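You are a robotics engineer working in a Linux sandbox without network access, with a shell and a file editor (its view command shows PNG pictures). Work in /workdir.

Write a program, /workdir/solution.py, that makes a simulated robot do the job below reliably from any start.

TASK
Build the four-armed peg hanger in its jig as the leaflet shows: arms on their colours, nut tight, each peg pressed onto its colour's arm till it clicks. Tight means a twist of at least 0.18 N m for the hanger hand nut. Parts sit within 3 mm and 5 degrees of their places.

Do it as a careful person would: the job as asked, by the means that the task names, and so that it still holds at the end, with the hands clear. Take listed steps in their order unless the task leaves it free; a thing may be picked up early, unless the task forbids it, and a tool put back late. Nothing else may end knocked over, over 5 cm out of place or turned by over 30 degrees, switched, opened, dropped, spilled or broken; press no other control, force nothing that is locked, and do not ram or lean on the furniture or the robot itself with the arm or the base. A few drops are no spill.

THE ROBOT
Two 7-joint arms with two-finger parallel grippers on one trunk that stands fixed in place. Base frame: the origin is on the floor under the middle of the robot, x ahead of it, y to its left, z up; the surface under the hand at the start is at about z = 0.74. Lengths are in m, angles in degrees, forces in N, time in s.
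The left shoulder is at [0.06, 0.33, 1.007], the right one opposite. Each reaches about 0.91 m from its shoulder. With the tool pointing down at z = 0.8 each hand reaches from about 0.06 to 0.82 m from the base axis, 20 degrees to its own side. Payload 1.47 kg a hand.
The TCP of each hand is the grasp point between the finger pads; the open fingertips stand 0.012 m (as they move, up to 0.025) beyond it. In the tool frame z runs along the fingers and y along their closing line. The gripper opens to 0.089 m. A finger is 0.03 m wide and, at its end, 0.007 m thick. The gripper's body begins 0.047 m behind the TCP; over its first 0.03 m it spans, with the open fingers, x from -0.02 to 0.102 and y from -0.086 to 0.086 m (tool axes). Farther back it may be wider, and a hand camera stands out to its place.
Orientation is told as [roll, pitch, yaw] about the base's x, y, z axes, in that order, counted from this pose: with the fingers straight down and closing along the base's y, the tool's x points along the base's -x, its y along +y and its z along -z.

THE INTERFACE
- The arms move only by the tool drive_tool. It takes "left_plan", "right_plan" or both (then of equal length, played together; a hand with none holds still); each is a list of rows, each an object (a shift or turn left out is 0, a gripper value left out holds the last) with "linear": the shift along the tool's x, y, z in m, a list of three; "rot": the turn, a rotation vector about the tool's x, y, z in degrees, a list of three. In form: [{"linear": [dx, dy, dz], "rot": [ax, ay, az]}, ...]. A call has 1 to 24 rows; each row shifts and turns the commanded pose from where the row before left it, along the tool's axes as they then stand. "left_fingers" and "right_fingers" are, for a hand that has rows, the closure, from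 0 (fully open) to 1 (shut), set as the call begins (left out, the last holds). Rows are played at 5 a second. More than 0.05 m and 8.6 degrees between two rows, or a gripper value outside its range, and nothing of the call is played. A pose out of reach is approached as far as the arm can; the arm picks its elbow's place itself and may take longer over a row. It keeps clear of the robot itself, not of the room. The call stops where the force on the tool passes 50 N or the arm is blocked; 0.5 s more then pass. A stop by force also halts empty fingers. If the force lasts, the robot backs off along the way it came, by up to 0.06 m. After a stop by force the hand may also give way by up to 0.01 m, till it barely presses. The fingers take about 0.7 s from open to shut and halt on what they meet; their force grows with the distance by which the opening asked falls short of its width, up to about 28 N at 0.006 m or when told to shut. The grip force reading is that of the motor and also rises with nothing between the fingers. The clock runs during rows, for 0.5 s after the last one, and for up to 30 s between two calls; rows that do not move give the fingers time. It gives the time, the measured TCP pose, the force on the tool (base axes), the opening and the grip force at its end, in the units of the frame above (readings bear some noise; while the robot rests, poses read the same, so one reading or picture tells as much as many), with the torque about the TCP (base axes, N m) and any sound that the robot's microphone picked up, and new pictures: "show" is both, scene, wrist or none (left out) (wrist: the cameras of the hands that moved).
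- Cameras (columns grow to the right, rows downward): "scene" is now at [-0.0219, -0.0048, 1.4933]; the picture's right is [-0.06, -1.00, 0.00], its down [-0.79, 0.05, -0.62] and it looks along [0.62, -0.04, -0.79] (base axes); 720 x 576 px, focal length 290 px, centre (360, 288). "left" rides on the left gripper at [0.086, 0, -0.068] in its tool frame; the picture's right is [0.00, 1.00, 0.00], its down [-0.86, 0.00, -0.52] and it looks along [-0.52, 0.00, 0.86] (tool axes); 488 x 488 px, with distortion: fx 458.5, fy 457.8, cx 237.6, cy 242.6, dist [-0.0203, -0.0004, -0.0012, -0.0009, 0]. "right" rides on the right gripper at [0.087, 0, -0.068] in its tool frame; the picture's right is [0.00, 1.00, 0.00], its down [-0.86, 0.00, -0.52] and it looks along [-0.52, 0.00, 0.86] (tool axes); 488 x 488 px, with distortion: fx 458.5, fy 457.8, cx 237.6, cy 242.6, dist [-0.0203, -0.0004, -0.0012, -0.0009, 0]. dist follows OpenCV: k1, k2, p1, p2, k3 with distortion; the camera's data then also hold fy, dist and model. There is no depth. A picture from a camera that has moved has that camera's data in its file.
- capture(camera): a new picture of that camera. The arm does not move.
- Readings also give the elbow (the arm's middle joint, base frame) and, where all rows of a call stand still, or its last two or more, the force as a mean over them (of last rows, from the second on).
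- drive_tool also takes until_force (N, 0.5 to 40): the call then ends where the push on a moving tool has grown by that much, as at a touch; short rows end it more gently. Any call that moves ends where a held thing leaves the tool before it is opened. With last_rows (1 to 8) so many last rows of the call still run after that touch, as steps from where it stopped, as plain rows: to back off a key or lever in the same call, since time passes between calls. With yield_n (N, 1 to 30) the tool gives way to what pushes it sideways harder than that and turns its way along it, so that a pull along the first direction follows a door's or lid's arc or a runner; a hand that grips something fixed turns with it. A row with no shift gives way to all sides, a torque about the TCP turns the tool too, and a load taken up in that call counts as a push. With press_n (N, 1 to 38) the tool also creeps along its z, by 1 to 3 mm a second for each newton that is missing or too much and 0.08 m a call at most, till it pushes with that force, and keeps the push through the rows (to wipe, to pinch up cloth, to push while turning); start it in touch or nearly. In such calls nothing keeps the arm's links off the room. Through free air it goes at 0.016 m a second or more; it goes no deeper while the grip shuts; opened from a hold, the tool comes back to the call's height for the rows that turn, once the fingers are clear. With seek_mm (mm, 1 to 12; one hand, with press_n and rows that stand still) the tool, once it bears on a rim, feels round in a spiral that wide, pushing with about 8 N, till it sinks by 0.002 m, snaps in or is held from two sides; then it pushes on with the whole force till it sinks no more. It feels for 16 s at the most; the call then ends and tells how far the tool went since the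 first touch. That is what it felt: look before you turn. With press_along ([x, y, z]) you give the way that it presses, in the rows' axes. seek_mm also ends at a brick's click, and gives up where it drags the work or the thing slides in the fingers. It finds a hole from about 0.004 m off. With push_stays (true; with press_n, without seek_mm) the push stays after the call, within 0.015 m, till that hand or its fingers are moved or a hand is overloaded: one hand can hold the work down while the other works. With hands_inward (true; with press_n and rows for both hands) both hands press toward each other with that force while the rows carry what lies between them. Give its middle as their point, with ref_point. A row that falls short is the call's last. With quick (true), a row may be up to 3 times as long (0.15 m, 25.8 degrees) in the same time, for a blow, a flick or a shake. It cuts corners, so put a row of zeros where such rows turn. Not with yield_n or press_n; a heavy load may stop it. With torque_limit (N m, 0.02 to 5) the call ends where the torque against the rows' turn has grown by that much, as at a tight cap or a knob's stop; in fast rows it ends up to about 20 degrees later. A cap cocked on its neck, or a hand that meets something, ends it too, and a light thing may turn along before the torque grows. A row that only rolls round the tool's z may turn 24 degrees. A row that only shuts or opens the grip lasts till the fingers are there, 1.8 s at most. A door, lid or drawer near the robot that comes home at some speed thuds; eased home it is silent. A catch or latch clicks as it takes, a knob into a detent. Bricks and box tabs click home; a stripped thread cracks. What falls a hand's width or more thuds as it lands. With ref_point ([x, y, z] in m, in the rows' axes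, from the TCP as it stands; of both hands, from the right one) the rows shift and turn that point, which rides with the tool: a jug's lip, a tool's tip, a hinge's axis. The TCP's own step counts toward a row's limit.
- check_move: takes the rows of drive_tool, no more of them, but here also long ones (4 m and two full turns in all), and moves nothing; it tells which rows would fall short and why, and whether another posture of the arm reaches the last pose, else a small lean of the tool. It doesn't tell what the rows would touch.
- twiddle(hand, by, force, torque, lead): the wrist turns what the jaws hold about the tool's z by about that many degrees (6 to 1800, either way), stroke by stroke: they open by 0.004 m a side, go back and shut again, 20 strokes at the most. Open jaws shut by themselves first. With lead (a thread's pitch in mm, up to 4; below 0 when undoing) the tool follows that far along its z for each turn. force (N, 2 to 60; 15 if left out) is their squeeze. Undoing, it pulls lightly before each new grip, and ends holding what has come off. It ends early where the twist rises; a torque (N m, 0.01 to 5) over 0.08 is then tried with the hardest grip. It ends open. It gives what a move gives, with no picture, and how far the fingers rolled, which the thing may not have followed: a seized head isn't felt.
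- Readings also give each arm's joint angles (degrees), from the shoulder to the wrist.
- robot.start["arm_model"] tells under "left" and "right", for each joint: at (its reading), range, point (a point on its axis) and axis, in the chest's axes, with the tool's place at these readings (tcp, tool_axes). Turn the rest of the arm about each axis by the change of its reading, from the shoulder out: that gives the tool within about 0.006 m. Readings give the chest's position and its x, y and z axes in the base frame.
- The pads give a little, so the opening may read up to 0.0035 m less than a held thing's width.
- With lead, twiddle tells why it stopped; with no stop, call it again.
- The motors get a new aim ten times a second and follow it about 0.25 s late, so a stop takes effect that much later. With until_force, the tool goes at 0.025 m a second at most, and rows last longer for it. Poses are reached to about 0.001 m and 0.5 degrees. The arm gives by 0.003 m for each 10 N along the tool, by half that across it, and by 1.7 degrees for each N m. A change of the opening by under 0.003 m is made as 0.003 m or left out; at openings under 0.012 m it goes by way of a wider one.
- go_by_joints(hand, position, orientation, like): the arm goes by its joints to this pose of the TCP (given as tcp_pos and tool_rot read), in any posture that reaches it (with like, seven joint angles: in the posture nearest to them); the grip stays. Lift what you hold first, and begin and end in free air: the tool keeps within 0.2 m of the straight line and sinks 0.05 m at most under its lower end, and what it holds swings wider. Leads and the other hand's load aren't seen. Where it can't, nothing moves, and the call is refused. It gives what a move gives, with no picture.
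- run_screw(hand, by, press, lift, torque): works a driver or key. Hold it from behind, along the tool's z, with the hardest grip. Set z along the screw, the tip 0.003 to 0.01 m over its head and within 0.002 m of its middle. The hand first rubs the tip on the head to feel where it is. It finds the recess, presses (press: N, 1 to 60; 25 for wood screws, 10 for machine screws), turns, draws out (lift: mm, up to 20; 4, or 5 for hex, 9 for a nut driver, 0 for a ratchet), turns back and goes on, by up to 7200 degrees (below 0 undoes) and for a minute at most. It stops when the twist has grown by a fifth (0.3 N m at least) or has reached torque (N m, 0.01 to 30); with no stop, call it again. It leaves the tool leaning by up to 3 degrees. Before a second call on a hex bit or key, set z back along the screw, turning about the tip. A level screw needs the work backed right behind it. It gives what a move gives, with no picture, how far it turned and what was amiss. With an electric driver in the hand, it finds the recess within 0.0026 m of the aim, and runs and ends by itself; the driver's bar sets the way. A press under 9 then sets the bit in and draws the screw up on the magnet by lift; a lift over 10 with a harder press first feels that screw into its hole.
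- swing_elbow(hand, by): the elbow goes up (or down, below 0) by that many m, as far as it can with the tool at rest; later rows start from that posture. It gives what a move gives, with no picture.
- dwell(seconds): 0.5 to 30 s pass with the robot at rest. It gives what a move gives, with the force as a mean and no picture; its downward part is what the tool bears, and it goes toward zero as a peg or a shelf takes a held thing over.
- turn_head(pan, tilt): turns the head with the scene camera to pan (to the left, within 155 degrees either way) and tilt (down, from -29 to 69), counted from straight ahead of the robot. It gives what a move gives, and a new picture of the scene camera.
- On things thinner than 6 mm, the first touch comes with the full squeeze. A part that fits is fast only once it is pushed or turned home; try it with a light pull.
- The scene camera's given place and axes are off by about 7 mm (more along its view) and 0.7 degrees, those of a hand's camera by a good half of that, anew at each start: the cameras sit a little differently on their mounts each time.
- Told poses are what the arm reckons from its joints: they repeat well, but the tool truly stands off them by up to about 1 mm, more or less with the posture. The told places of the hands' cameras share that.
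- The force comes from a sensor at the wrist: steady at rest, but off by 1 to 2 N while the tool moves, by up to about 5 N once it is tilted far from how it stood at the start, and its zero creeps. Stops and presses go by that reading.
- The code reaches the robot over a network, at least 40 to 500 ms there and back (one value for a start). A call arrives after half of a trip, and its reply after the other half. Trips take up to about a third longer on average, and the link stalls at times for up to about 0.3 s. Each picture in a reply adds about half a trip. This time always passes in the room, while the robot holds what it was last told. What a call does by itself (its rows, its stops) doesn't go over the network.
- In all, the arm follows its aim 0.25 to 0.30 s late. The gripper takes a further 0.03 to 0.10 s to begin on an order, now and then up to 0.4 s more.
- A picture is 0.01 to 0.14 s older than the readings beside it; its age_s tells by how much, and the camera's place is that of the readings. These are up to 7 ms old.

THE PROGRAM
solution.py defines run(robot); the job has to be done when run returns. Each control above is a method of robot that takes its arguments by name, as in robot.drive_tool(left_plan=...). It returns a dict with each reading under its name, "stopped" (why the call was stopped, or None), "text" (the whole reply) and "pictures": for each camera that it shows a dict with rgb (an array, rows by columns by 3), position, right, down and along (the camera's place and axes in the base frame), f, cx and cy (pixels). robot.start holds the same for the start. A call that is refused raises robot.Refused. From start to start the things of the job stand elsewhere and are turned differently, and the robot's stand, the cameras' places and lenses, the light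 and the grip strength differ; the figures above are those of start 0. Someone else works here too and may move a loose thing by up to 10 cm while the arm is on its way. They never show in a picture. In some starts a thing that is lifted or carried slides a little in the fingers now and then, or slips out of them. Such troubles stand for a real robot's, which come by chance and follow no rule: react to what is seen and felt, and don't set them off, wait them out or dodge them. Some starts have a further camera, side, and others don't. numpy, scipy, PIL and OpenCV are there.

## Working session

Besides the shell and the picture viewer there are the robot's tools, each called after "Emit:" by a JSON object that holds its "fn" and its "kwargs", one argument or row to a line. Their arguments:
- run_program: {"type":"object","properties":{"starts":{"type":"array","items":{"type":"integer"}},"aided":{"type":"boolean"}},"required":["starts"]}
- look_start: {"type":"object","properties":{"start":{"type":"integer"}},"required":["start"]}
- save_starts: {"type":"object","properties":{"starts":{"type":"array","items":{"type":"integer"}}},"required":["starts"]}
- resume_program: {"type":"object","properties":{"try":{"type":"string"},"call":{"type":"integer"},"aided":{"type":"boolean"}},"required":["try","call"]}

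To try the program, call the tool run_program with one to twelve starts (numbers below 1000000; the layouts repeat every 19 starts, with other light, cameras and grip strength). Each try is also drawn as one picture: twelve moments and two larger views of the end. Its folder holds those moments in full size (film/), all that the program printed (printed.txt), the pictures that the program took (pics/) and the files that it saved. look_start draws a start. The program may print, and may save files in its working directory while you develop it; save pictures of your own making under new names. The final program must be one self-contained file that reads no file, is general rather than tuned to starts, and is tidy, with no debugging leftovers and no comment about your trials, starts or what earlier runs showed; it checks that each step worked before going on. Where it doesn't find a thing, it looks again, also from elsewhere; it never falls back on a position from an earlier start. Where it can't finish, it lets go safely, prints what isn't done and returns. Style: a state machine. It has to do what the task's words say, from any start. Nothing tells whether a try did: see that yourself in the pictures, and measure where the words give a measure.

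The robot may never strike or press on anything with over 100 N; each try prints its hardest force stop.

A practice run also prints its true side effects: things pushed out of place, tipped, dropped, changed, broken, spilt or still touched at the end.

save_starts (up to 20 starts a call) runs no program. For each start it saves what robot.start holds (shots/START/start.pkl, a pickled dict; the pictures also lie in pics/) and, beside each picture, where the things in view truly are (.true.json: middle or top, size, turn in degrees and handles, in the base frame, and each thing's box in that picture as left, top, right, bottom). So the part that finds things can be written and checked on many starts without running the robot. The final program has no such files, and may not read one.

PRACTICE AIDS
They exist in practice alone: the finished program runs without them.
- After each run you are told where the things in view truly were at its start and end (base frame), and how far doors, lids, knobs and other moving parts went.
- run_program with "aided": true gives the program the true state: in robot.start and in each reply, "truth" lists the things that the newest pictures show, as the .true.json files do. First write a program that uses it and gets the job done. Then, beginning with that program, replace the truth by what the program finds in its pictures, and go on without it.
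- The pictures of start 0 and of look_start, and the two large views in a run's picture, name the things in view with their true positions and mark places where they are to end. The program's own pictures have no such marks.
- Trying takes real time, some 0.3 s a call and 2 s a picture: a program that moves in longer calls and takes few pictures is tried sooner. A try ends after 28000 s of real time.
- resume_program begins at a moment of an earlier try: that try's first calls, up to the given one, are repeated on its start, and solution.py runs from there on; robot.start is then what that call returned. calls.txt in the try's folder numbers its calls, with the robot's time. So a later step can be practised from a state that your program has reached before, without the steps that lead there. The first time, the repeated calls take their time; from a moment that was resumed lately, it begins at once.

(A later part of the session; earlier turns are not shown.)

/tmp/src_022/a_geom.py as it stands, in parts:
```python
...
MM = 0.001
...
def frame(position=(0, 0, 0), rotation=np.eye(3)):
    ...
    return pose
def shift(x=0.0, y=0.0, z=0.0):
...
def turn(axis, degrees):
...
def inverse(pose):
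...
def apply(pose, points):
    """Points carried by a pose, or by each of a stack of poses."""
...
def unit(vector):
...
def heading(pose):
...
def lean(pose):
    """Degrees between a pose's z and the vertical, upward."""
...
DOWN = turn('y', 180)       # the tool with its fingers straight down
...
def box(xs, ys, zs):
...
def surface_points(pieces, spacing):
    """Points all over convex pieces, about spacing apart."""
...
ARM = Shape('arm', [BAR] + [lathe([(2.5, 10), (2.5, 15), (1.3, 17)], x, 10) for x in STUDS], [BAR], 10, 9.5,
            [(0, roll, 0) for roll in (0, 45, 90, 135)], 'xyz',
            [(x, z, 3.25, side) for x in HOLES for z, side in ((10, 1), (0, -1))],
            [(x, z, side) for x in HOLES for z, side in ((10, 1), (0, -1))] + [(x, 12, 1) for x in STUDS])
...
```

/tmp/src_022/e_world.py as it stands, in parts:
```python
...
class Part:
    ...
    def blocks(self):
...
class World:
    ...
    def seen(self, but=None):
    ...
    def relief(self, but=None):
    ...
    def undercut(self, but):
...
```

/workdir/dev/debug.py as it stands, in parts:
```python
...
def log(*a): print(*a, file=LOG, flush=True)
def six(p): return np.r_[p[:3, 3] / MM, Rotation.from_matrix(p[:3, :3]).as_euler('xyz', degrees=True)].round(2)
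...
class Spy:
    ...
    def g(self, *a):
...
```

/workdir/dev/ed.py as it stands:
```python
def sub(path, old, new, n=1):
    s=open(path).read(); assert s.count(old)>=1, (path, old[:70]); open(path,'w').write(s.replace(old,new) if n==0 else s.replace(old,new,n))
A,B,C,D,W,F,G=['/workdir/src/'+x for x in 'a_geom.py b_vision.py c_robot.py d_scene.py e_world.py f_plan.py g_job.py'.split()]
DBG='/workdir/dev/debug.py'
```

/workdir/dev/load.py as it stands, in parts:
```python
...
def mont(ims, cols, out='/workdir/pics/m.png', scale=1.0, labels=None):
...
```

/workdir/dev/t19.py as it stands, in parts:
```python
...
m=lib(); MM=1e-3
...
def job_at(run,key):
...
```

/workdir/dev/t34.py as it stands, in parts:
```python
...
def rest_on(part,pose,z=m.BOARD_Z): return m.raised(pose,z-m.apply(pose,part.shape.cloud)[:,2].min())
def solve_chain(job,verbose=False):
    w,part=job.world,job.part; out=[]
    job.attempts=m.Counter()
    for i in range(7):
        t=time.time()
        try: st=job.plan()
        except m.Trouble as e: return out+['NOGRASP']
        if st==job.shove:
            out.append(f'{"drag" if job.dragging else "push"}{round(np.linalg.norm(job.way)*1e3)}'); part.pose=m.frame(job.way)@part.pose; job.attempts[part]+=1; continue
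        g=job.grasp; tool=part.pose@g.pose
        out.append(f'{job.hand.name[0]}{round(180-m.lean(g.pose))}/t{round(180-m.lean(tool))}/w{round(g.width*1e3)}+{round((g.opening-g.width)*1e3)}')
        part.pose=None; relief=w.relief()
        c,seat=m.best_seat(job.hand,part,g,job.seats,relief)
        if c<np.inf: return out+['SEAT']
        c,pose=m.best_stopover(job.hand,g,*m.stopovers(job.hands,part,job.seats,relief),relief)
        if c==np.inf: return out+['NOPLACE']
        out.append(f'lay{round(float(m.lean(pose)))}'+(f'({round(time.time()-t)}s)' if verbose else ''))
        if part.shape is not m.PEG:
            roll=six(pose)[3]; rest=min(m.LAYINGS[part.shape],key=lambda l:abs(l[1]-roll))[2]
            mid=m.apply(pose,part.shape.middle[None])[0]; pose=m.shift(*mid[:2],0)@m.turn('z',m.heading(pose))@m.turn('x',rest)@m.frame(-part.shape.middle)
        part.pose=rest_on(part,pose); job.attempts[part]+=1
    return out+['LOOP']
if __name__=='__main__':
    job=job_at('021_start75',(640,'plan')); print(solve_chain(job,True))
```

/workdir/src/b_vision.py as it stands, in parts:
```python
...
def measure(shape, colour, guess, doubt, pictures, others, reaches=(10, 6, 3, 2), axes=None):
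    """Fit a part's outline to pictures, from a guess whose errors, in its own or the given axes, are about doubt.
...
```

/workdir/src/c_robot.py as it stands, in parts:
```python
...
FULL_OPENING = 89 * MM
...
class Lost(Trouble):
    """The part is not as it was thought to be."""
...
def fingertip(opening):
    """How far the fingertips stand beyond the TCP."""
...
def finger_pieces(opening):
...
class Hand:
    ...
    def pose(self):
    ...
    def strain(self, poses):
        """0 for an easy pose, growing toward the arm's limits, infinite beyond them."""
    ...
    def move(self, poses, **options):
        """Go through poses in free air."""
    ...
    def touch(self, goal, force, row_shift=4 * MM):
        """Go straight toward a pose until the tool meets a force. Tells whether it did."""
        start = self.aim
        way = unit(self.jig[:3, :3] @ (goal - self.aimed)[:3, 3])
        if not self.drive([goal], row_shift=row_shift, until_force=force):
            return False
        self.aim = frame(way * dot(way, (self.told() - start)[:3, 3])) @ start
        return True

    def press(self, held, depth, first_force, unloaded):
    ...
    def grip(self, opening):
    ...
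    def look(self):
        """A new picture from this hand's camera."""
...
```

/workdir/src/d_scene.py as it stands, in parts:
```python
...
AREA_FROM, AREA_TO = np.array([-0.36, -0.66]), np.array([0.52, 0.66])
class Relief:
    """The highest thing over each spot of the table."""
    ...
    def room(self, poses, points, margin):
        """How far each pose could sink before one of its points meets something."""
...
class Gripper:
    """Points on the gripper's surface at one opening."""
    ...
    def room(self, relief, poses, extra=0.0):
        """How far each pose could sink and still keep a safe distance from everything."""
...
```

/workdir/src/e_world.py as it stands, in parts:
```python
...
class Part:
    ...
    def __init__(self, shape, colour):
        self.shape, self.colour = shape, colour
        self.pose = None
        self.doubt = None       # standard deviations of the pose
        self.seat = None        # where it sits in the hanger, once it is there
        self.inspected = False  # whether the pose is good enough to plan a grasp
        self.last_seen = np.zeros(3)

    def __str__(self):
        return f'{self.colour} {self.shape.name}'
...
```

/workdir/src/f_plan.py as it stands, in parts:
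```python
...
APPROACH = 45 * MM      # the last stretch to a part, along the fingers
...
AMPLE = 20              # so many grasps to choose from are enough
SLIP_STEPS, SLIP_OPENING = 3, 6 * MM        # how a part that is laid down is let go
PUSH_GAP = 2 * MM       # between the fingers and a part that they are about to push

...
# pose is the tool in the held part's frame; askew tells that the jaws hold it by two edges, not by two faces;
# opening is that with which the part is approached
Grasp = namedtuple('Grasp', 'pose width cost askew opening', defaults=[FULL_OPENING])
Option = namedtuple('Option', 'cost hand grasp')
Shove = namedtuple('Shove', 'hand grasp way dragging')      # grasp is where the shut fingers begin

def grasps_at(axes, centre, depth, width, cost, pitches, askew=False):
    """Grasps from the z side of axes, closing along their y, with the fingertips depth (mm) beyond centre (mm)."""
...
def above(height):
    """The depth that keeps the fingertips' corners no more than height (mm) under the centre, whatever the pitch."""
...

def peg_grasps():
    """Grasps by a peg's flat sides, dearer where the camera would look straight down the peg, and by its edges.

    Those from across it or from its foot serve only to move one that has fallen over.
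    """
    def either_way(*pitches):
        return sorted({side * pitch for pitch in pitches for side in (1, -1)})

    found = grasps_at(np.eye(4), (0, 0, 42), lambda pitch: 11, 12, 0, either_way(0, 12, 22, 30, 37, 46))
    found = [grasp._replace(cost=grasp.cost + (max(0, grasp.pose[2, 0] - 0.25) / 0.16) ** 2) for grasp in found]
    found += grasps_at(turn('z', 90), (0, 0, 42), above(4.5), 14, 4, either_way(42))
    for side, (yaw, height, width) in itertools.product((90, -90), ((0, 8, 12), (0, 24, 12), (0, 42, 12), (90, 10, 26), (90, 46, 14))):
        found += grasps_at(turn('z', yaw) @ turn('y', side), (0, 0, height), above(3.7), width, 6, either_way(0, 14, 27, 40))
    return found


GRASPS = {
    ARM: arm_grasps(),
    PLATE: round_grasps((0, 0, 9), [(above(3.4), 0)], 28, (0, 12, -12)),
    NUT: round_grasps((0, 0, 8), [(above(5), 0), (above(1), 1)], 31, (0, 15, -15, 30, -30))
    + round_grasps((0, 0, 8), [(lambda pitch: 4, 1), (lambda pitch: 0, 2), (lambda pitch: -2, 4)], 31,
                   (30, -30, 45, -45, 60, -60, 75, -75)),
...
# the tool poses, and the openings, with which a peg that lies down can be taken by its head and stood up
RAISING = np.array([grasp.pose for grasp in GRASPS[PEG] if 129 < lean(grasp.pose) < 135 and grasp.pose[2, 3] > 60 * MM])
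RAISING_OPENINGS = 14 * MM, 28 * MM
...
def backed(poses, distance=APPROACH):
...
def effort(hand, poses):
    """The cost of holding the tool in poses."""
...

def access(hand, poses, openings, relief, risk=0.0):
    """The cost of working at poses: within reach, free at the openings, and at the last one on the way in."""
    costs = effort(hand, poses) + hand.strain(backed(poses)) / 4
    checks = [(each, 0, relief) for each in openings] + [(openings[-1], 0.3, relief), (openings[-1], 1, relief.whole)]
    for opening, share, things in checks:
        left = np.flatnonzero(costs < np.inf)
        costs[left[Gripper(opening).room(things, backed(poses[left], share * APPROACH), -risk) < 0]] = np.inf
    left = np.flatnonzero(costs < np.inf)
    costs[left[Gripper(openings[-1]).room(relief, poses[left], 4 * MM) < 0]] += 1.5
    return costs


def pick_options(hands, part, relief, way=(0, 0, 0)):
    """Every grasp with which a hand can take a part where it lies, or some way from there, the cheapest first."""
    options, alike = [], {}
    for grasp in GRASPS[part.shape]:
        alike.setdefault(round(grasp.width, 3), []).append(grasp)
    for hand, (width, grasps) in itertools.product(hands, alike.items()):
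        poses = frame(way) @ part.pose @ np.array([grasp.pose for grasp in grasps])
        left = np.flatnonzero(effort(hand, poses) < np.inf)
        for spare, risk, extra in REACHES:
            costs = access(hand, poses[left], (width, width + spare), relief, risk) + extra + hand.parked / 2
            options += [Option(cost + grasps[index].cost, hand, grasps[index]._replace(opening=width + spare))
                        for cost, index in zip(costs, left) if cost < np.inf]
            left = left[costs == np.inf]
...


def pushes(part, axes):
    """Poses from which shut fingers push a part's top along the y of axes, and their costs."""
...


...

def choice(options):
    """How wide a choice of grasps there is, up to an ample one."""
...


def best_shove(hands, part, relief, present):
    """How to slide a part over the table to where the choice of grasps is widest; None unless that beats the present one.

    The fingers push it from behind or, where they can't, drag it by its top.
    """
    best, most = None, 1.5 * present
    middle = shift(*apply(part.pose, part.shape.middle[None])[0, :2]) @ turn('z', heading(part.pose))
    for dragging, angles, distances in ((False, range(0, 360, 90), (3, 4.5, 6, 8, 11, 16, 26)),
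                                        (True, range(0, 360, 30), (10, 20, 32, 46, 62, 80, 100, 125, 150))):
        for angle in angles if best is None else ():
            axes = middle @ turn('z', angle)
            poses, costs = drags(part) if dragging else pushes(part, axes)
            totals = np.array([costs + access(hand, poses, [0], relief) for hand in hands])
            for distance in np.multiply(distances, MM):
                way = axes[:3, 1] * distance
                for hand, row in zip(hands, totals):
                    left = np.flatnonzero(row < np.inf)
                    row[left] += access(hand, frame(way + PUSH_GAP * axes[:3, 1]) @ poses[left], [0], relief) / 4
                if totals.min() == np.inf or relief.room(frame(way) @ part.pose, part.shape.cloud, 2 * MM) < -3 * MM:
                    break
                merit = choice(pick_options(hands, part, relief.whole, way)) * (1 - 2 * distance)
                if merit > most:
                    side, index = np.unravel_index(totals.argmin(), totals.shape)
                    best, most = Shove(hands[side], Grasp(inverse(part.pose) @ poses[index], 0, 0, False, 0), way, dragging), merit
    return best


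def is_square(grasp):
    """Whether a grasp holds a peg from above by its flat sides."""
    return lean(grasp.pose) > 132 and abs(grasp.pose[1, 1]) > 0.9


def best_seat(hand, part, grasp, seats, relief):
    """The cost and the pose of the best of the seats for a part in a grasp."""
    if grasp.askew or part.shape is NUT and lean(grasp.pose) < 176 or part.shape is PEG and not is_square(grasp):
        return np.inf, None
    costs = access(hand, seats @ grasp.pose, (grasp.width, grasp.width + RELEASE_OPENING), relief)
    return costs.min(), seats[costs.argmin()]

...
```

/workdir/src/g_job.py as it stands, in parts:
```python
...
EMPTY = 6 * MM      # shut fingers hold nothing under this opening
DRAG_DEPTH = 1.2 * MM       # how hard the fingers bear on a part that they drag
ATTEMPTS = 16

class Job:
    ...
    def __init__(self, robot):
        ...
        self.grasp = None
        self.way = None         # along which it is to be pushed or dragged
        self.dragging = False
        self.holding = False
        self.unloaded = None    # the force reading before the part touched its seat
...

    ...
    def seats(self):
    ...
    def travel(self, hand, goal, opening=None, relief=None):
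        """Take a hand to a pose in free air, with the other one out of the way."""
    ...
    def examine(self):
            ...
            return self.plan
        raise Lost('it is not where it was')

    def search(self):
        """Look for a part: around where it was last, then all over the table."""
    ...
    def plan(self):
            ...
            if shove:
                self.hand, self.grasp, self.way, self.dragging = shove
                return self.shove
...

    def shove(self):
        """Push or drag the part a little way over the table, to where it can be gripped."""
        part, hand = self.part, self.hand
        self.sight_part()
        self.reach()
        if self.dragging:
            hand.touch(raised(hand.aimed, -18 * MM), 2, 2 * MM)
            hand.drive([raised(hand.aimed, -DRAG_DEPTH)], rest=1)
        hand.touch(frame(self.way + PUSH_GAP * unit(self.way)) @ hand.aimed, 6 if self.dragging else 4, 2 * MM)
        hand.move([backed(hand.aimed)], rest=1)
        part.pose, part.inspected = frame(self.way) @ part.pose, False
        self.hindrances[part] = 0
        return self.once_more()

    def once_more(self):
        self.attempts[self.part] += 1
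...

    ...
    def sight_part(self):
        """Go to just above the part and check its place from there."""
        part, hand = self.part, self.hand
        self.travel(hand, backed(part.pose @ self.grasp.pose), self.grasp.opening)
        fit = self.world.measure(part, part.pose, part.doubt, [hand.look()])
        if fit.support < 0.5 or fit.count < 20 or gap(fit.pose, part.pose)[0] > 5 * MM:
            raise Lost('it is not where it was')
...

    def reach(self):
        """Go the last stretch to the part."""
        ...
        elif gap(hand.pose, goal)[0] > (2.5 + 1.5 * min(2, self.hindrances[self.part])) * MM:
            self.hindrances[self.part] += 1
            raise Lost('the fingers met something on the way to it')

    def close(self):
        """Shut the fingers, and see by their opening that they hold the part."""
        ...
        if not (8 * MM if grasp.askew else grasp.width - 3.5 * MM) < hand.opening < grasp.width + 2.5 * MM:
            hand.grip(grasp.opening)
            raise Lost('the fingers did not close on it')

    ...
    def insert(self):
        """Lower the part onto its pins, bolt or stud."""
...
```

```bash
cd /workdir && python3 - <<'E'
import sys; sys.path.insert(0,'dev')
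from ed import *
s=open(F).read()
def cut(s,a,b,new): 
    i=s.index(a); j=s.index(b,i); return s[:i]+new+s[j:]
s=cut(s,"def peg_grasps():","GRASPS = {",'''def peg_grasps():
    """Grasps by a peg's flat sides, dearer where the camera would look straight down the peg.

    The others serve to move one that has fallen over: by its flat sides, by its legs, or by its head beyond the spring.
    """
    found = grasps_at(np.eye(4), (0, 0, 42), lambda pitch: 11, 12, 0, (-46, -37, -30, -22, -12, 0, 12, 22, 30, 37, 46))
    found = [grasp._replace(cost=grasp.cost + (max(0, grasp.pose[2, 0] - 0.25) / 0.16) ** 2) for grasp in found]
    pitches = (-40, -27, -14, 0, 14, 27, 40)        # toward the head
    ways = [(0, height, pitch, 12) for height in (8, 24, 40) for pitch in pitches]
    ways += [(90, 14 - 0.4 * pitch, pitch, 26) for pitch in pitches] + [(90, 10, 40, 26), (90, 31, 40, 14), (90, 31, 46, 14)]
    for side, (yaw, height, pitch, width) in itertools.product((1, -1), ways):
        found += grasps_at(turn('z', yaw) @ turn('y', -90 * side), (0, 0, height), above(3.7), width, 6, [side * pitch])
    return found


''')
s=cut(s,"def pushes(part, axes):","def choice(options):",'''def pushers():
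    """Tool poses whose shut fingers reach a little under the origin, with their front at it, to push along y."""
    fingers, found = surface_points(finger_pieces(0), 1.5 * MM), []
    for way, tilt, depth in itertools.product(range(0, 360, 30), (0, 12, 24, 36, 49), (7, 5, 3.5)):
        for spin in {0, 90, 180, 270, -way % 360, (180 - way) % 360} if tilt else {0}:
            tool = turn('ZYZ', (way, tilt, spin)) @ DOWN
            tips = apply(tool, fingers)
            tips = tips[tips[:, 2] < tips[:, 2].min() + depth * MM]
            front = tips[tips[:, 1] > tips[:, 1].max() - 2 * MM, 0]
            origin = np.r_[front.mean(), tips[:, 1:].max(0)]
            found.append(Pusher(frame(-origin) @ tool, tips.min(0) - origin - MM, tips[:, 0].max() - origin[0] + MM,
                                7 - depth + 4 * (1 - np.ptp(front) / (32 * MM))))
    return found


PUSHERS = pushers()


def pushes(part, axes):
    """The poses from which the pushers push a part along the y of axes."""
    place = inverse(axes) @ part.pose
    bulk = apply(place, surface_points(part.shape.blocks, 4 * MM))
    top = bulk[abs(bulk[:, 0]) < 12 * MM, 2].max()
    x, y, z = apply(place, part.shape.skin).T
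    rears = [y[(x > low[0]) & (x < right) & (z > top + low[2])].min(initial=0) for _, low, right, _ in PUSHERS]
    return np.array([axes @ shift(0, rear - PUSH_GAP, top) @ pusher.pose for rear, pusher in zip(rears, PUSHERS)])


''')
s=cut(s,"def best_shove(","def is_square(",'''def best_shove(hands, part, relief, present):
    """How to push a part over the table toward where the choice of grasps is widest; None unless that beats the present one.

    A short push square to the part is tried first; else it may go any way, and the fingers may reach in under the hanger.
    """
    points = apply(part.pose, part.shape.cloud)
    length = np.linalg.svd((points - points.mean(0))[:, :2], full_matrices=False)[2][0]
    middle = shift(*points.mean(0)[:2]) @ turn('z', np.degrees(np.arctan2(length[1], length[0])))
    slants = [angle for angle in range(0, 360, 30) if part.shape is not ARM or angle % 180 not in (60, 120)]
    best, most = None, 1.5 * present
    for approach, angles, distances in ((APPROACH, range(0, 360, 90), (3, 4.5, 6, 8, 11, 16, 26)),
                                        (2 * APPROACH, slants, (10, 20, 32, 46, 62, 80, 100, 125, 150))):
        for angle in angles if best is None else ():
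            axes, worth = middle @ turn('z', angle), 0.85 if angle % 90 else 1
            poses, ahead, stroke = pushes(part, axes), axes[:3, 1], 0
            totals = np.array([access(hand, poses, [0], relief, approach=approach) for hand in hands])
            totals += [pusher.cost for pusher in PUSHERS]
            for distance in np.multiply(distances, MM):
                share, further = worth * (1 - 2 * distance), np.full_like(totals, np.inf)
                if AMPLE * share <= most or relief.room(frame(distance * ahead) @ part.pose, part.shape.cloud, 2 * MM) < -3 * MM:
                    break
                for hand, row, new in zip(hands, totals, further) if distance < LONGEST_PUSH else ():
                    left = np.flatnonzero(row < np.inf)
                    pushed = frame((distance + PUSH_GAP) * ahead) @ poses[left]
                    new[left] = row[left] + access(hand, pushed, [0], relief, approach=approach) / 4
                if further.min() < np.inf:
                    totals, stroke = further, distance
                elif stroke < LONGEST_PUSH / 2:
                    break
                merit = share * choice(pick_options(hands, part, relief.whole, distance * ahead))
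                if merit > most:
                    side, index = np.unravel_index(totals.argmin(), totals.shape)
                    grasp = Grasp(inverse(part.pose) @ poses[index], 0, 0, False, 0, approach)
                    best, most = Shove(hands[side], grasp, stroke * ahead), merit
    return best


''')
s=cut(s,"def access(","def pick_options(",'''def access(hand, poses, openings, relief, risk=0.0, approach=APPROACH):
    """The cost of working at poses: within reach, free at the openings, and at the last one on the way in."""
    costs = effort(hand, poses) + hand.strain(backed(poses, approach)) / 4
    checks = [(each, 0, relief) for each in openings] + [(openings[-1], approach, relief.whole)]
    for opening, back, things in checks + [(openings[-1], back, relief) for back in np.arange(0.3 * APPROACH, approach - 0.02, 0.02)]:
        left = np.flatnonzero(costs < np.inf)
        costs[left[Gripper(opening).room(things, backed(poses[left], back), -risk) < 0]] = np.inf
    left = np.flatnonzero(costs < np.inf)
    costs[left[Gripper(openings[-1]).room(relief, poses[left], 4 * MM) < 0]] += 1.5
    return costs


def alike(first, second):
    """Whether two grasps hold a part at the same place, or at its mirror image."""
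    return first.width == second.width and np.linalg.norm(abs(first.pose[:3, 3]) - abs(second.pose[:3, 3])) < 6 * MM


''')
open(F,'w').write(s)
sub(F,"""    options, alike = [], {}
    for grasp in GRASPS[part.shape]:
        alike.setdefault(round(grasp.width, 3), []).append(grasp)
    for hand, (width, grasps) in itertools.product(hands, alike.items()):""","""    options, by_width = [], {}
    for grasp in GRASPS[part.shape]:
        failures = sum(alike(grasp, failed) for failed in part.failed_grasps)
        by_width.setdefault(round(grasp.width, 3), []).append(grasp._replace(cost=grasp.cost + 4 * failures))
    for hand, (width, grasps) in itertools.product(hands, by_width.items()):""")
sub(F,"""# opening is that with which the part is approached
Grasp = namedtuple('Grasp', 'pose width cost askew opening', defaults=[FULL_OPENING])""","""# opening is that with which the part is approached, and approach the length of that stretch
Grasp = namedtuple('Grasp', 'pose width cost askew opening approach', defaults=[FULL_OPENING, APPROACH])""")
sub(F,"Shove = namedtuple('Shove', 'hand grasp way dragging')      # grasp is where the shut fingers begin","""Shove = namedtuple('Shove', 'hand grasp way')       # grasp is where the shut fingers begin
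Pusher = namedtuple('Pusher', 'pose low right cost')        # low and right bound the fingertips""")
sub(F,"PUSH_GAP = 2 * MM ","LONGEST_PUSH = 50 * MM      # before the part is looked at again\nPUSH_GAP = 2 * MM ")
sub(F,"if 129 < lean(grasp.pose) < 135 and grasp.pose[2, 3] > 60 * MM])","if 129 < lean(grasp.pose) < 131 and grasp.pose[2, 3] > 50 * MM])")
sub(W,"        self.last_seen = np.zeros(3)\n","        self.last_seen = np.zeros(3)\n        self.failed_grasps = []\n")
s=open(G).read()
s=cut(s,"    def shove(self):","    def once_more(",'''    def shove(self):
        """Push the part a little way over the table, toward where it can be gripped."""
        part, hand = self.part, self.hand
        self.sight_part()
        self.reach()
        start = hand.pose
        hand.touch(frame(self.way + PUSH_GAP * unit(self.way)) @ hand.aimed, 4, 2 * MM)
        part.pose, part.inspected = frame((hand.pose - start)[:3, 3]) @ part.pose, False
        hand.move([backed(hand.aimed, self.grasp.approach)], rest=1)
        self.hindrances[part] = 0
        return self.once_more()

''')
open(G,'w').write(s)
sub(G,"self.hand, self.grasp, self.way, self.dragging = shove","self.hand, self.grasp, self.way = shove")
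sub(G,"        self.way = None         # along which it is to be pushed or dragged\n        self.dragging = False\n","        self.way = None         # along which it is to be pushed\n")
sub(G,"DRAG_DEPTH = 1.2 * MM       # how hard the fingers bear on a part that they drag\n","")
sub(G,"""        self.travel(hand, backed(part.pose @ self.grasp.pose), self.grasp.opening)
        fit = self.world.measure(part, part.pose, part.doubt, [hand.look()])
""","""        self.travel(hand, backed(part.pose @ grasp.pose, grasp.approach), grasp.opening)
        fit = self.world.measure(part, part.pose, part.doubt, [hand.look()])
""")
sub(G,'''        """Go to just above the part and check its place from there."""
        part, hand = self.part, self.hand''','''        """Go to just above the part and check its place from there."""
        part, hand, grasp = self.part, self.hand, self.grasp''')
sub(G,"""            self.hindrances[self.part] += 1
""","""            self.hindrances[self.part] += 1
            hand.move([backed(goal, self.grasp.approach)])
""")
sub(G,"""            hand.grip(grasp.opening)
            raise Lost('the fingers did not close on it')""","""            self.part.failed_grasps.append(grasp)
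            hand.grip(grasp.opening)
            raise Lost('the fingers did not close on it')""")
E
grep -n "def measure" -A62 src/b_vision.py
```

```text
294:def measure(shape, colour, guess, doubt, pictures, others, reaches=(10, 6, 3, 2), axes=None):
295-    """Fit a part's outline to pictures, from a guess whose errors, in its own or the given axes, are about doubt.
296-
297-    others are the (colour, piece) pairs that may hide it. The arm's reckoning errs a little with its posture, so
298-    each of several pictures may see the part a little aside.
299-    """
300-    def fitted(unknowns):
301-        return axes @ nudge(unknowns[:6]) @ place
302-
303-    def as_seen(unknowns):
304-        pose = fitted(unknowns)
305-        return [frame(picture.camera[:3, :2] @ aside) @ pose for picture, aside in zip(pictures, unknowns[6:].reshape(-1, 2))]
306-
307-    def errors(unknowns):
308-        return np.concatenate([misfit(edges, edges.picture.to_camera @ pose)
309-                               for edges, pose in zip(sightings, as_seen(unknowns)) if edges])
310-
311-    axes = guess if axes is None else axes
312-    place = inverse(axes) @ guess
313-    blinds = [screens(picture, shape, colour, guess, others) for picture in pictures]
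314-    prior = np.r_[doubt / 2, np.full(2 * len(pictures), 0.2 * MM if len(pictures) > 1 else 1e-6)]
315-    best = np.zeros(len(prior))
316-    slack = max(shape.roughness * picture.focal[0] / gap(picture.camera, guess)[0] for picture in pictures)
317-    for reach in np.add(reaches, round(slack)):
318-        sightings, sought = zip(*(part_edges(picture, shape, colour, pose, blind, reach)
319-                                  for picture, pose, blind in zip(pictures, as_seen(best), blinds)))
320-        if not any(edges and len(edges.points) for edges in sightings):
321-            return Fit(guess, 0.0, 0)
322-        best = solve(errors, best, prior, reach / 2.5)
323-    count = int((abs(errors(best)) < 1.2 + slack).sum())
324-    return Fit(fitted(best), count / sum(sought), count)
325-
326-
327-def likeness(shape, pose, pictures):
328-    """How well the holes and studs that a pose lets see stand out from the smooth faces."""
329-    score = 0.0
330-    for picture in pictures:
331-        eye = apply(inverse(pose), picture.camera[None, :3, 3])[0]
332-        for x, z, side in shape.marks:
333-            patch = lathe([(radius, z) for radius in (1, 2, 3, 4)], x, 12)
334-            pixels = picture.project(apply(pose, patch))
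335-            if side * unit(eye - (x * MM, 0, z * MM))[2] > 0.3 and picture.shows(pixels).all():
336-                brightness = picture.at(picture.rgb, pixels).max(1) + 1
337-                uneven = brightness - patch @ np.linalg.lstsq(patch + (0, 0, MM), brightness, rcond=None)[0]
338-                score += np.clip(uneven.std() / brightness.mean() / 0.035 - 1, -1, 1)
339-    return score
340-
341-
342-# ---------------------------------------------------------------- finding a part
343-
344-def unexplained(picture, colour, others):
345-    """The pixels of a colour that no known thing accounts for, and the pixels behind which something may hide."""
346-    fingers = [apply(picture.tool, piece) for piece in finger_pieces(picture.opening) + knuckle_pieces(picture.opening)]
347-    grow = np.ones((7, 7), np.uint8)
348-    alike = cv2.dilate(covered(picture, [piece for tint, piece in others if tint in (colour, 'any')]), grow)
349-    blind = cv2.dilate(covered(picture, fingers + [piece for _, piece in others]), grow)
350-    mask = white_discs(picture) if colour == 'white' else picture.masks[colour].astype(np.uint8)
351-    mask = cv2.morphologyEx(mask & ~alike, cv2.MORPH_OPEN, np.ones((3, 3), np.uint8))
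352-    return cv2.morphologyEx(mask, cv2.MORPH_CLOSE, np.ones((5, 5), np.uint8)), blind
353-
354-
355-def white_discs(picture):
356-    """Pale patches about the plate's size that stand out from their surroundings at some brightness."""
```

```bash
cd /workdir && python3 - <<'E'
import sys; sys.path.insert(0,'dev')
from ed import *
sub(G,'''        """Go to just above the part and check its place from there."""''','''        """Go to just above the part and measure its place from there. Tells whether it was seen."""''')
sub(G,"""            raise Lost('it is not where it was')
        part.pose = fit.pose
""","""            return False
        part.pose = fit.pose
        return True
""")
sub(G,"""        self.sight_part()
        self.reach()
        self.close()""","""        if not self.sight_part():
            raise Lost('it is not where it was')
        self.reach()
        self.close()""")
sub('dev/t34.py','''f'{"drag" if job.dragging else "push"}{round(np.linalg.norm(job.way)*1e3)}\'''','''f'{"PUSH" if job.grasp.approach>0.05 else "push"}{round(np.linalg.norm(job.way)*1e3)}/t{round(180-m.lean(part.pose@job.grasp.pose))}\'''')
sub('dev/t34.py',"for i in range(7):","for i in range(9):")
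E
cat > dev/t47.py <<'E'
import sys,re; sys.path.insert(0,'dev')
from t34 import *
for run in sys.argv[1:]:
    L=open(f'runs/{run}/log.txt').read().splitlines()
    keys=[int(re.search(r'#(\d+)',L[i])[1]) for i in range(len(L)-3) if L[i].startswith('STATE plan') and any('no grasp' in x or 'STATE shove' in x for x in L[i+1:i+3])]
    for k in keys[:1]+keys[-1:]:
        job=job_at(run,(k,'plan')); t=time.time(); p=six(job.part.pose).round()
        print(run,k,job.part,p,solve_chain(job),round(time.time()-t),flush=True)
E
(python3 dev/t47.py 023_start80 023_start84 023_start82 > /tmp/a.txt 2>&1 &  python3 dev/t47.py 023_start86 023_start88 022_start75 > /tmp/b.txt 2>&1; wait); cat /tmp/a.txt /tmp/b.txt; python3 dev/t30.py
```

```text
023_start80 77 green arm [  25.  -90.  -86.    0.    0. -170.] ['PUSH46/t24', 'PUSH32/t0', 'push26/t24', 'r39/t39/w21+14', 'lay22', 'r14/t14/w18+14', 'SEAT'] 31
023_start80 667 pink peg [ 69. -91. -78.  90.   2. 140.] ['NOGRASP'] 1
023_start84 202 green arm [ -1. -62. -76. -90.   0. 175.] ['PUSH32/t24', 'NOGRASP'] 12
023_start84 459 green arm [ -1. -60. -76. -90.   0. 176.] ['PUSH32/t24', 'NOGRASP'] 12
023_start82 706 blue peg [-84. 192. -73.  95.  19.  99.] ['PUSH46/t0', 'PUSH46/t12', 'l63/t37/w26+14', 'lay90', 'l44/t46/w14+14', 'lay0', 'l0/t0/w12+14', 'SEAT'] 15
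023_start82 775 blue peg [-85. 193. -75.  92.  22.  97.] ['PUSH46/t0', 'PUSH46/t12', 'push16/t12', 'l76/t27/w26+14', 'lay90', 'l50/t40/w14+14', 'lay0', 'l44/t44/w14+14', 'lay0', 'l0/t0/w12+14', 'SEAT'] 21
023_start86 438 pink peg [103. -54. -86.  -0.   0. -36.] ['NOGRASP'] 1
023_start86 635 pink peg [103. -54. -86.  -0.  -0. -36.] ['NOGRASP'] 1
023_start88 421 pink peg [ -25.   52.  -79.   90.    1. -138.] ['NOGRASP'] 2
023_start88 648 pink peg [ -22.   50.  -78.   90.    0. -133.] ['NOGRASP'] 2
022_start75 761 yellow peg [  48.   76.  -79.  -90.   -0. -164.] ['NOGRASP'] 1
022_start75 777 yellow peg [  48.   76.  -79.  -90.   -0. -163.] ['NOGRASP'] 1
('right', array([  0.69,  -8.52, -25.67,  44.74,  -8.6 , 171.52]), array([ 3.  , -0.01,  0.  ])) 7.8
('right', array([  0.69,  -8.52, -25.67,  44.74,  -8.6 , 171.52]), array([ 3.  , -0.01,  0.  ])) 7.4
('right', array([  0.69,  -8.52, -25.67,  44.74,  -8.6 , 171.52]), array([ 3.  , -0.01,  0.  ])) 7.5
('right', array([  0.69,  -8.52, -25.67,  44.74,  -8.6 , 171.52]), array([ 3.  , -0.01,  0.  ])) 8.4
('right', array([  0.69,  -8.52, -25.67,  44.74,  -8.6 , 171.52]), array([ 3.  , -0.01,  0.  ])) 1.1
('right', array([  0.69,  -8.52, -25.67,  44.74,  -8.6 , 171.52]), array([ 3.  , -0.01,  0.  ])) 1.1
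('right', array([  0.69,  -8.52, -25.67,  44.74,  -8.6 , 171.52]), array([ 3.  , -0.01,  0.  ])) 1.1
('right', array([  0.69,  -8.52, -25.67,  44.74,  -8.6 , 171.52]), array([ 3.  , -0.01,  0.  ])) 1.1
```

```bash
cd /workdir && cat > dev/t48.py <<'E'
import sys,re; sys.path.insert(0,'dev')
from t34 import *
def picture(job,name,tools=()):
    w,part=job.world,job.part; H=w.relief(part).heights; im=cv2.applyColorMap(np.clip((H+0.1)*1500,0,255).astype(np.uint8),cv2.COLORMAP_BONE)
    z=4; im=cv2.resize(im,None,fx=z,fy=z,interpolation=cv2.INTER_NEAREST)
    def put(pts,c):
        for p in pts: cv2.circle(im,tuple(np.rint((p[1::-1]-m.AREA_FROM[::-1])/m.CELL*z+z/2).astype(int).tolist()),0,c,-1)
    for b in m.POST_BLOCKS+[m.STAND]: put(m.surface_points([b],3*MM),(0,120,255))
    put(m.apply(part.pose,part.shape.skin),(0,0,255))
    c=np.rint((np.array([0,0])-m.AREA_FROM)/m.CELL*z).astype(int)
    return im[c[0]-380:c[0]+380,c[1]-380:c[1]+380][::-1,::-1]
if __name__=='__main__':
  ims=[]
  for run,k in (('023_start80',667),('023_start86',438),('023_start88',421),('022_start75',761)):
    job=job_at(run,(k,'plan')); part=job.part; rel=job.world.undercut(part); ims.append(picture(job,run)[...,::-1])
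    out=[]
    for a in range(0,360,30):
        axes=m.shift(*m.apply(part.pose,part.shape.cloud).mean(0)[:2])@m.turn('z',a-90); poses=m.pushes(part,axes)
        n=[sum(int(np.isfinite(m.access(h,poses,[0],rel,approach=ap)).sum()) for h in job.hands) for ap in (0.045,0.09,0.13)]
        free=int((m.Gripper(0).room(rel,poses)>0).sum())
        out.append(f'{a}:{free}/{n}')
    print(run,round(job.hands[0].jig[0,3],2),' '.join(out))
  mont(ims,2,scale=0.7)
E
python3 dev/t48.py
```

```text
023_start80 0.61 0:0/[0, 0, 0] 30:7/[7, 5, 5] 60:11/[8, 8, 8] 90:0/[0, 0, 0] 120:0/[0, 0, 0] 150:0/[0, 0, 0] 180:6/[0, 0, 0] 210:52/[3, 3, 3] 240:40/[3, 3, 3] 270:8/[0, 0, 0] 300:0/[0, 0, 0] 330:0/[0, 0, 0]
023_start86 0.61 0:0/[0, 0, 0] 30:0/[0, 0, 0] 60:0/[0, 0, 0] 90:0/[0, 0, 0] 120:5/[1, 1, 1] 150:85/[4, 4, 4] 180:174/[5, 5, 5] 210:174/[6, 6, 6] 240:140/[4, 4, 4] 270:115/[4, 4, 4] 300:90/[0, 0, 0] 330:19/[0, 0, 0]
023_start88 0.41 0:0/[0, 0, 0] 30:0/[0, 0, 0] 60:0/[0, 0, 0] 90:0/[0, 0, 0] 120:0/[0, 0, 0] 150:0/[0, 0, 0] 180:3/[3, 3, 3] 210:30/[33, 33, 31] 240:22/[30, 25, 23] 270:50/[56, 51, 45] 300:20/[24, 24, 18] 330:3/[5, 3, 3]
022_start75 0.66 0:0/[0, 0, 0] 30:0/[0, 0, 0] 60:0/[0, 0, 0] 90:0/[0, 0, 0] 120:0/[0, 0, 0] 150:7/[0, 0, 0] 180:1/[0, 0, 0] 210:0/[0, 0, 0] 240:0/[0, 0, 0] 270:12/[9, 9, 9] 300:17/[16, 16, 16] 330:0/[0, 0, 0]
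```

View /workdir/pics/m.png

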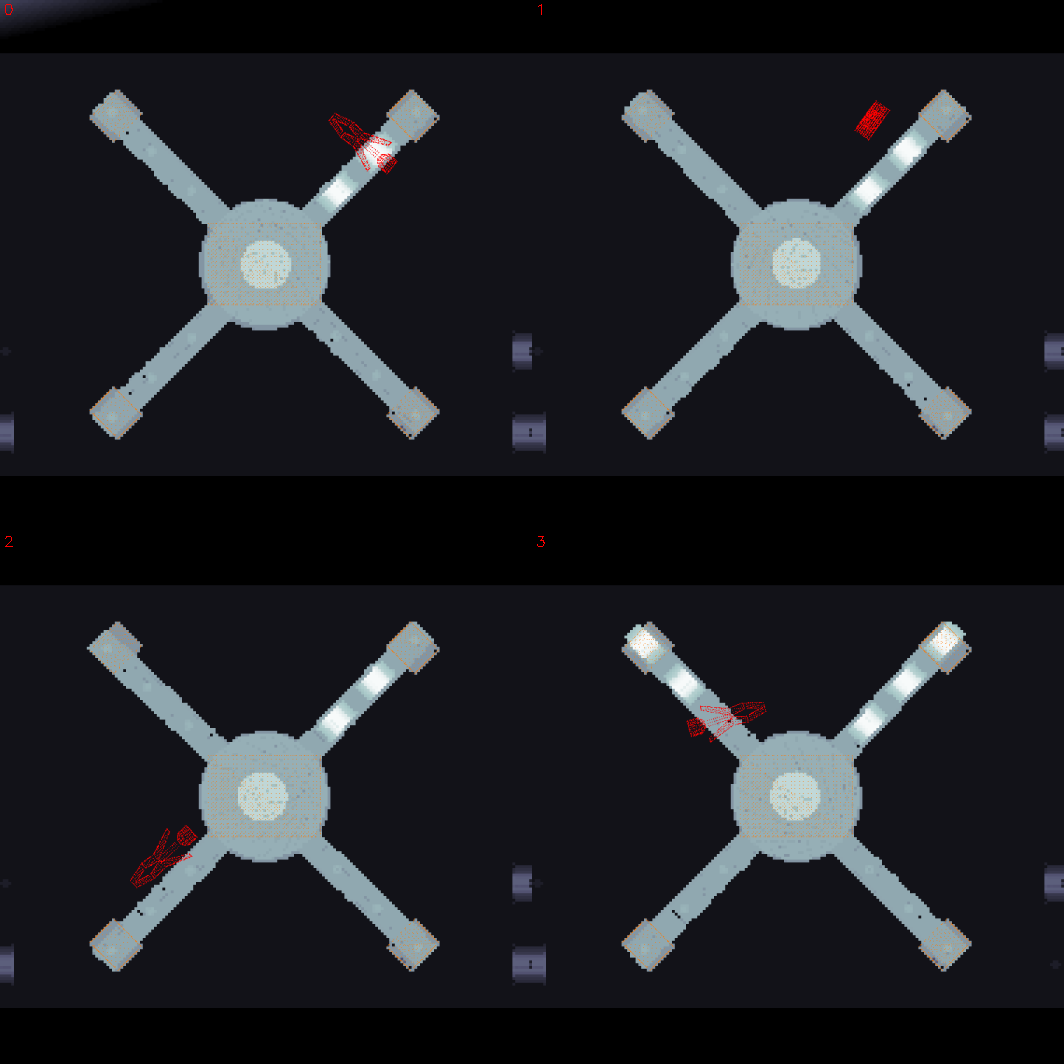

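```bash
cd /workdir && cat > dev/t49.py <<'E'
"""random dropped parts: case(kind,i) gives a job"""
import sys,re; sys.path.insert(0,'dev')
from t34 import *
RUNS=['019_start50','019_start53','019_start54','019_start64','019_start67','019_start75','023_start93']
def case(kind,i):
    rng=np.random.default_rng([i,len(kind)]); run=RUNS[i%7]
    T=open(f'runs/{run}/log.txt').read()
    keys=[int(x) for x in re.findall(r'STATE plan #(\d+) \w+ '+kind,T)]
    if kind=='peg': keys=keys[:6]
    job=job_at(run,(keys[rng.integers(len(keys))],'plan')); w,part=job.world,job.part; S=part.shape
    solid=m.Relief([m.BOARD]+m.POST_BLOCKS+[m.STAND]+m.RACK_PINS+[b for p in w.parts if p is not part and p.seat is None and p.pose is not None for b in p.blocks()])
    a=part.pose[:2,3]; b=job.seats[0][:2,3]; whole=w.relief(part)
    while True:
        drop=a+(b-a)*rng.uniform(0.3,1); xy=drop+rng.normal(0,0.022,2)
        if abs(xy[0])>0.135: continue
        u=rng.random()
        tilt={m.PEG:m.turn('x',90) if u<0.6 else m.turn('y',95) if u<0.8 else np.eye(4),m.ARM:np.eye(4) if u<0.55 else m.turn('x',90) if u<0.9 else m.turn('x',137),m.NUT:np.eye(4) if u<0.8 else m.turn('x',90),m.PLATE:np.eye(4)}[S]
        pose=rest_on(part,m.shift(*xy)@m.turn('z',rng.uniform(0,360))@tilt@m.frame(-S.middle))
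        if solid.room(pose,S.cloud,0)[0]>-1*MM: break
    part.pose=pose; return job
if __name__=='__main__':
    kind=sys.argv[1]; hard=[]
    for i in range(int(sys.argv[2])):
        job=case(kind,i)
        if not m.pick_options(job.hands,job.part,job.world.relief(job.part)): hard.append(i)
    print(kind,len(hard),hard)
E
(python3 dev/t49.py peg 100; python3 dev/t49.py nut 50; python3 dev/t49.py clamp 50) > /tmp/a.txt 2>&1 & python3 dev/t49.py arm 100; wait; cat /tmp/a.txt
```

```text
arm 16 [4, 5, 9, 11, 13, 18, 25, 31, 39, 44, 57, 68, 71, 73, 74, 88]
peg 50 [0, 1, 5, 7, 9, 10, 11, 13, 14, 16, 17, 18, 22, 23, 25, 29, 30, 31, 36, 39, 44, 45, 47, 48, 49, 51, 52, 54, 55, 56, 57, 58, 61, 63, 64, 68, 69, 71, 76, 78, 81, 82, 83, 87, 89, 94, 95, 96, 97, 99]
nut 5 [12, 18, 24, 33, 47]
clamp 3 [19, 33, 34]
```

```bash
cd /workdir && cat > dev/t50.py <<'E'
import sys; sys.path.insert(0,'dev')
from t49 import *
HARD=dict(arm=[4, 5, 9, 11, 13, 18, 25, 31, 39, 44, 57, 68, 71, 73, 74, 88],
peg=[0, 1, 5, 7, 9, 10, 11, 13, 14, 16, 17, 18, 22, 23, 25, 29, 30, 31, 36, 39, 44, 45, 47, 48, 49, 51, 52, 54, 55, 56, 57, 58, 61, 63, 64, 68, 69, 71, 76, 78, 81, 82, 83, 87, 89, 94, 95, 96, 97, 99],nut=[12, 18, 24, 33, 47],clamp=[19, 33, 34])
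def room(g,relief,poses,b,k,f):
    return np.min([relief.room(poses,g.fingers,f)-1.5*MM,relief.room(poses,g.knuckles,k)-k*0.6,relief.room(poses,g.body,b)-b*0.6],0)
def count(job,poses,width,rel,ap,marg):
    n=0
    for h in job.hands:
        p=poses[np.isfinite(m.effort(h,poses)+h.strain(m.backed(poses,ap)))]
        for op,back,r in [(width,0,rel),(width+8*MM,0,rel),(width+8*MM,ap,rel.whole)]+[(width+8*MM,b,rel) for b in np.arange(0.015,ap,0.02)]:
            if len(p): p=p[room(m.Gripper(op),r,m.backed(p,back),*marg)>0]
        n+=len(p)
    return n
def pinches(part,yaws,rolls):
    """(poses,width) groups"""
    S=part.shape; P=part.pose; out=[]
    if S is m.PEG:
        if m.lean(P)<20:
            sites=[(m.shift(*P[:2,3],P[2,3]+z*MM)@m.turn('z',m.heading(P)+a),w) for z,a,w in ((46,0,12),(40,90,14),(24,0,12))]
        else:
            d=np.degrees(np.arctan2(P[1,2],P[0,2])); flat=abs(P[2,1])>0.7
            sites=[(m.frame(m.apply(P,np.array([[0,0,z*MM]]))[0])@m.turn('z',d),w) for z,w in (((4,12),(13,26),(31,24),(45,14)) if flat else ((4,12),(14,12),(30,12),(50,12)))]
    elif S is m.ARM:
        sites=[(m.frame(m.apply(P,np.array([[x*MM,0,5*MM]]))[0])@m.turn('z',m.heading(P)),18) for x in (-70,-55,-35,0,35,55,70)]
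    else:
        sites=[(m.frame(m.apply(P,np.array([[0,0,9*MM]]))[0])@m.turn('z',a),30) for a in range(0,180,15)]; yaws=(0,)
    for site,w in sites:
        ps=[]
        for yaw,roll,pitch,flip in m.itertools.product(yaws,rolls,(0,15,-15,28,-28,40,-40,50,-50),(0,180)):
            tool=m.turn('ZXY',(yaw,roll,pitch))@m.turn('z',flip)@m.DOWN
            tips=m.apply(tool,m.box((-16,16),[0],[m.fingertip(w*MM)/MM])); low=tips[tips[:,2]<tips[:,2].min()+MM].mean(0)
            ps.append(site@m.frame(-low-(0,0,(3 if roll==0 else 0.5)*MM))@tool)
        out.append((np.array(ps),w*MM))
    return out
if __name__=='__main__':
  for kind in sys.argv[1:]:
    rows=[]
    for i in HARD[kind]:
        job=case(kind,i); part=job.part; rel=job.world.undercut(part); r=[]
        for marg in ((10*MM,6*MM,2*MM),(6*MM,4*MM,2*MM)):
            for yaws,rolls in (((0,),(0,)),((0,),(0,14,-14)),((0,20,-20),(0,)),((0,18,-18,36,-36),(0,14,-14))):
                r.append(sum(count(job,p,w+(6*MM if len(yaws)>1 else 0),rel,0.09,marg) for p,w in pinches(part,yaws,rolls)))
        rows.append(r)
        if not r[3]: print(kind,i,round(job.hands[0].jig[0,3],2),(m.apply(part.pose,part.shape.middle[None])[0]*1e3).round(),six(part.pose)[3:].round(),r,flush=True)
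    print(kind,len(rows),(np.array(rows)>0).sum(0))
E
python3 dev/t50.py peg > /tmp/a.txt 2>&1 & python3 dev/t50.py arm nut clamp; wait; cat /tmp/a.txt
```

```text
arm 5 0.66 [ 55. -69. -81.] [  0.   0. 178.] [0, 0, 0, 0, 0, 0, 0, 0]
arm 25 0.61 [ 89.  22. -77.] [ 90.   0. -75.] [0, 0, 0, 0, 0, 0, 0, 1]
arm 16 [ 6  6 12 14  8  8 13 15]
nut 12 0.66 [-24. -65. -78.] [  0.   0. 132.] [0, 0, 0, 0, 0, 0, 0, 0]
nut 33 0.66 [ -8. -62. -78.] [   0.    0. -171.] [0, 0, 0, 0, 0, 0, 0, 0]
nut 47 0.66 [ -44. -207.  -78.] [   0.    0. -156.] [0, 0, 0, 0, 0, 0, 0, 0]
nut 5 [2 2 1 2 2 2 2 2]
clamp 3 [3 3 3 3 3 3 3 3]
peg 1 0.51 [-20.  59. -58.] [ 0.  0. 35.] [0, 0, 0, 0, 0, 0, 0, 0]
peg 7 0.41 [ 99.  67. -80.] [ 90.   0. -70.] [0, 0, 0, 0, 0, 0, 0, 0]
peg 9 0.56 [ 58.  91. -80.] [ 90.   0. 102.] [0, 0, 0, 0, 0, 0, 0, 0]
peg 10 0.41 [-40.  51. -80.] [ 90.   0. -70.] [0, 0, 0, 0, 0, 0, 0, 0]
peg 11 0.61 [ 41. -95. -80.] [90.  0. 87.] [0, 0, 0, 0, 0, 0, 0, 0]
peg 14 0.41 [ 33.  87. -80.] [ 90.   0. -47.] [0, 0, 0, 0, 0, 0, 0, 0]
peg 16 0.56 [ 74.  79. -80.] [ 90.   0. -13.] [0, 0, 0, 0, 0, 0, 0, 0]
peg 18 0.61 [ 81. -80. -58.] [  0.   0. 120.] [0, 0, 0, 0, 0, 0, 0, 0]
peg 25 0.61 [ 61.  20. -80.] [ 90.   0. 163.] [0, 0, 0, 0, 0, 0, 0, 0]
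peg 29 0.51 [124. -69. -80.] [90.  0. 52.] [0, 0, 0, 0, 0, 0, 0, 0]
peg 30 0.56 [114. -65. -80.] [ 90.   0. -86.] [0, 0, 0, 0, 0, 0, 0, 0]
peg 45 0.41 [ 68. -92. -58.] [   0.    0. -153.] [0, 0, 0, 0, 0, 0, 0, 0]
peg 48 0.61 [ 64. -97. -74.] [180.  85. -56.] [0, 0, 0, 0, 0, 0, 0, 1]
peg 51 0.56 [ 73. -15. -74.] [-180.   85. -101.] [0, 0, 0, 0, 0, 0, 0, 0]
peg 55 0.61 [ 55. 103. -80.] [ 90.   0. 141.] [0, 0, 0, 0, 0, 0, 0, 0]
peg 61 0.66 [ 14. -54. -80.] [  90.    0. -105.] [0, 0, 0, 0, 0, 0, 0, 0]
peg 68 0.66 [ 86. -72. -58.] [  0.   0. -15.] [0, 0, 0, 0, 0, 0, 0, 0]
peg 69 0.61 [ 65. -84. -58.] [  0.   0. -58.] [0, 0, 0, 0, 0, 0, 0, 0]
peg 71 0.51 [ 55.  93. -80.] [90.  0. -9.] [0, 0, 0, 0, 0, 0, 1, 1]
peg 76 0.61 [114.  37. -80.] [ 90.   0. -60.] [0, 0, 0, 0, 0, 0, 0, 0]
peg 78 0.51 [-15. -62. -58.] [  0.   0. 168.] [0, 0, 0, 0, 0, 0, 0, 0]
peg 81 0.61 [-49. -77. -80.] [ 90.   0. -53.] [0, 0, 0, 0, 0, 0, 0, 0]
peg 82 0.66 [ 80. -70. -74.] [180.  85. -37.] [0, 0, 0, 0, 0, 0, 0, 0]
peg 83 0.61 [ 69. -46. -58.] [  0.   0. -67.] [0, 0, 0, 0, 0, 0, 0, 0]
peg 87 0.41 [-24.  57. -58.] [  0.   0. 168.] [0, 0, 0, 0, 0, 0, 0, 0]
peg 89 0.66 [ 62. -16. -74.] [180.  85. -49.] [0, 0, 0, 0, 0, 0, 0, 0]
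peg 50 [ 7  9 14 24 10 12 18 26]
```

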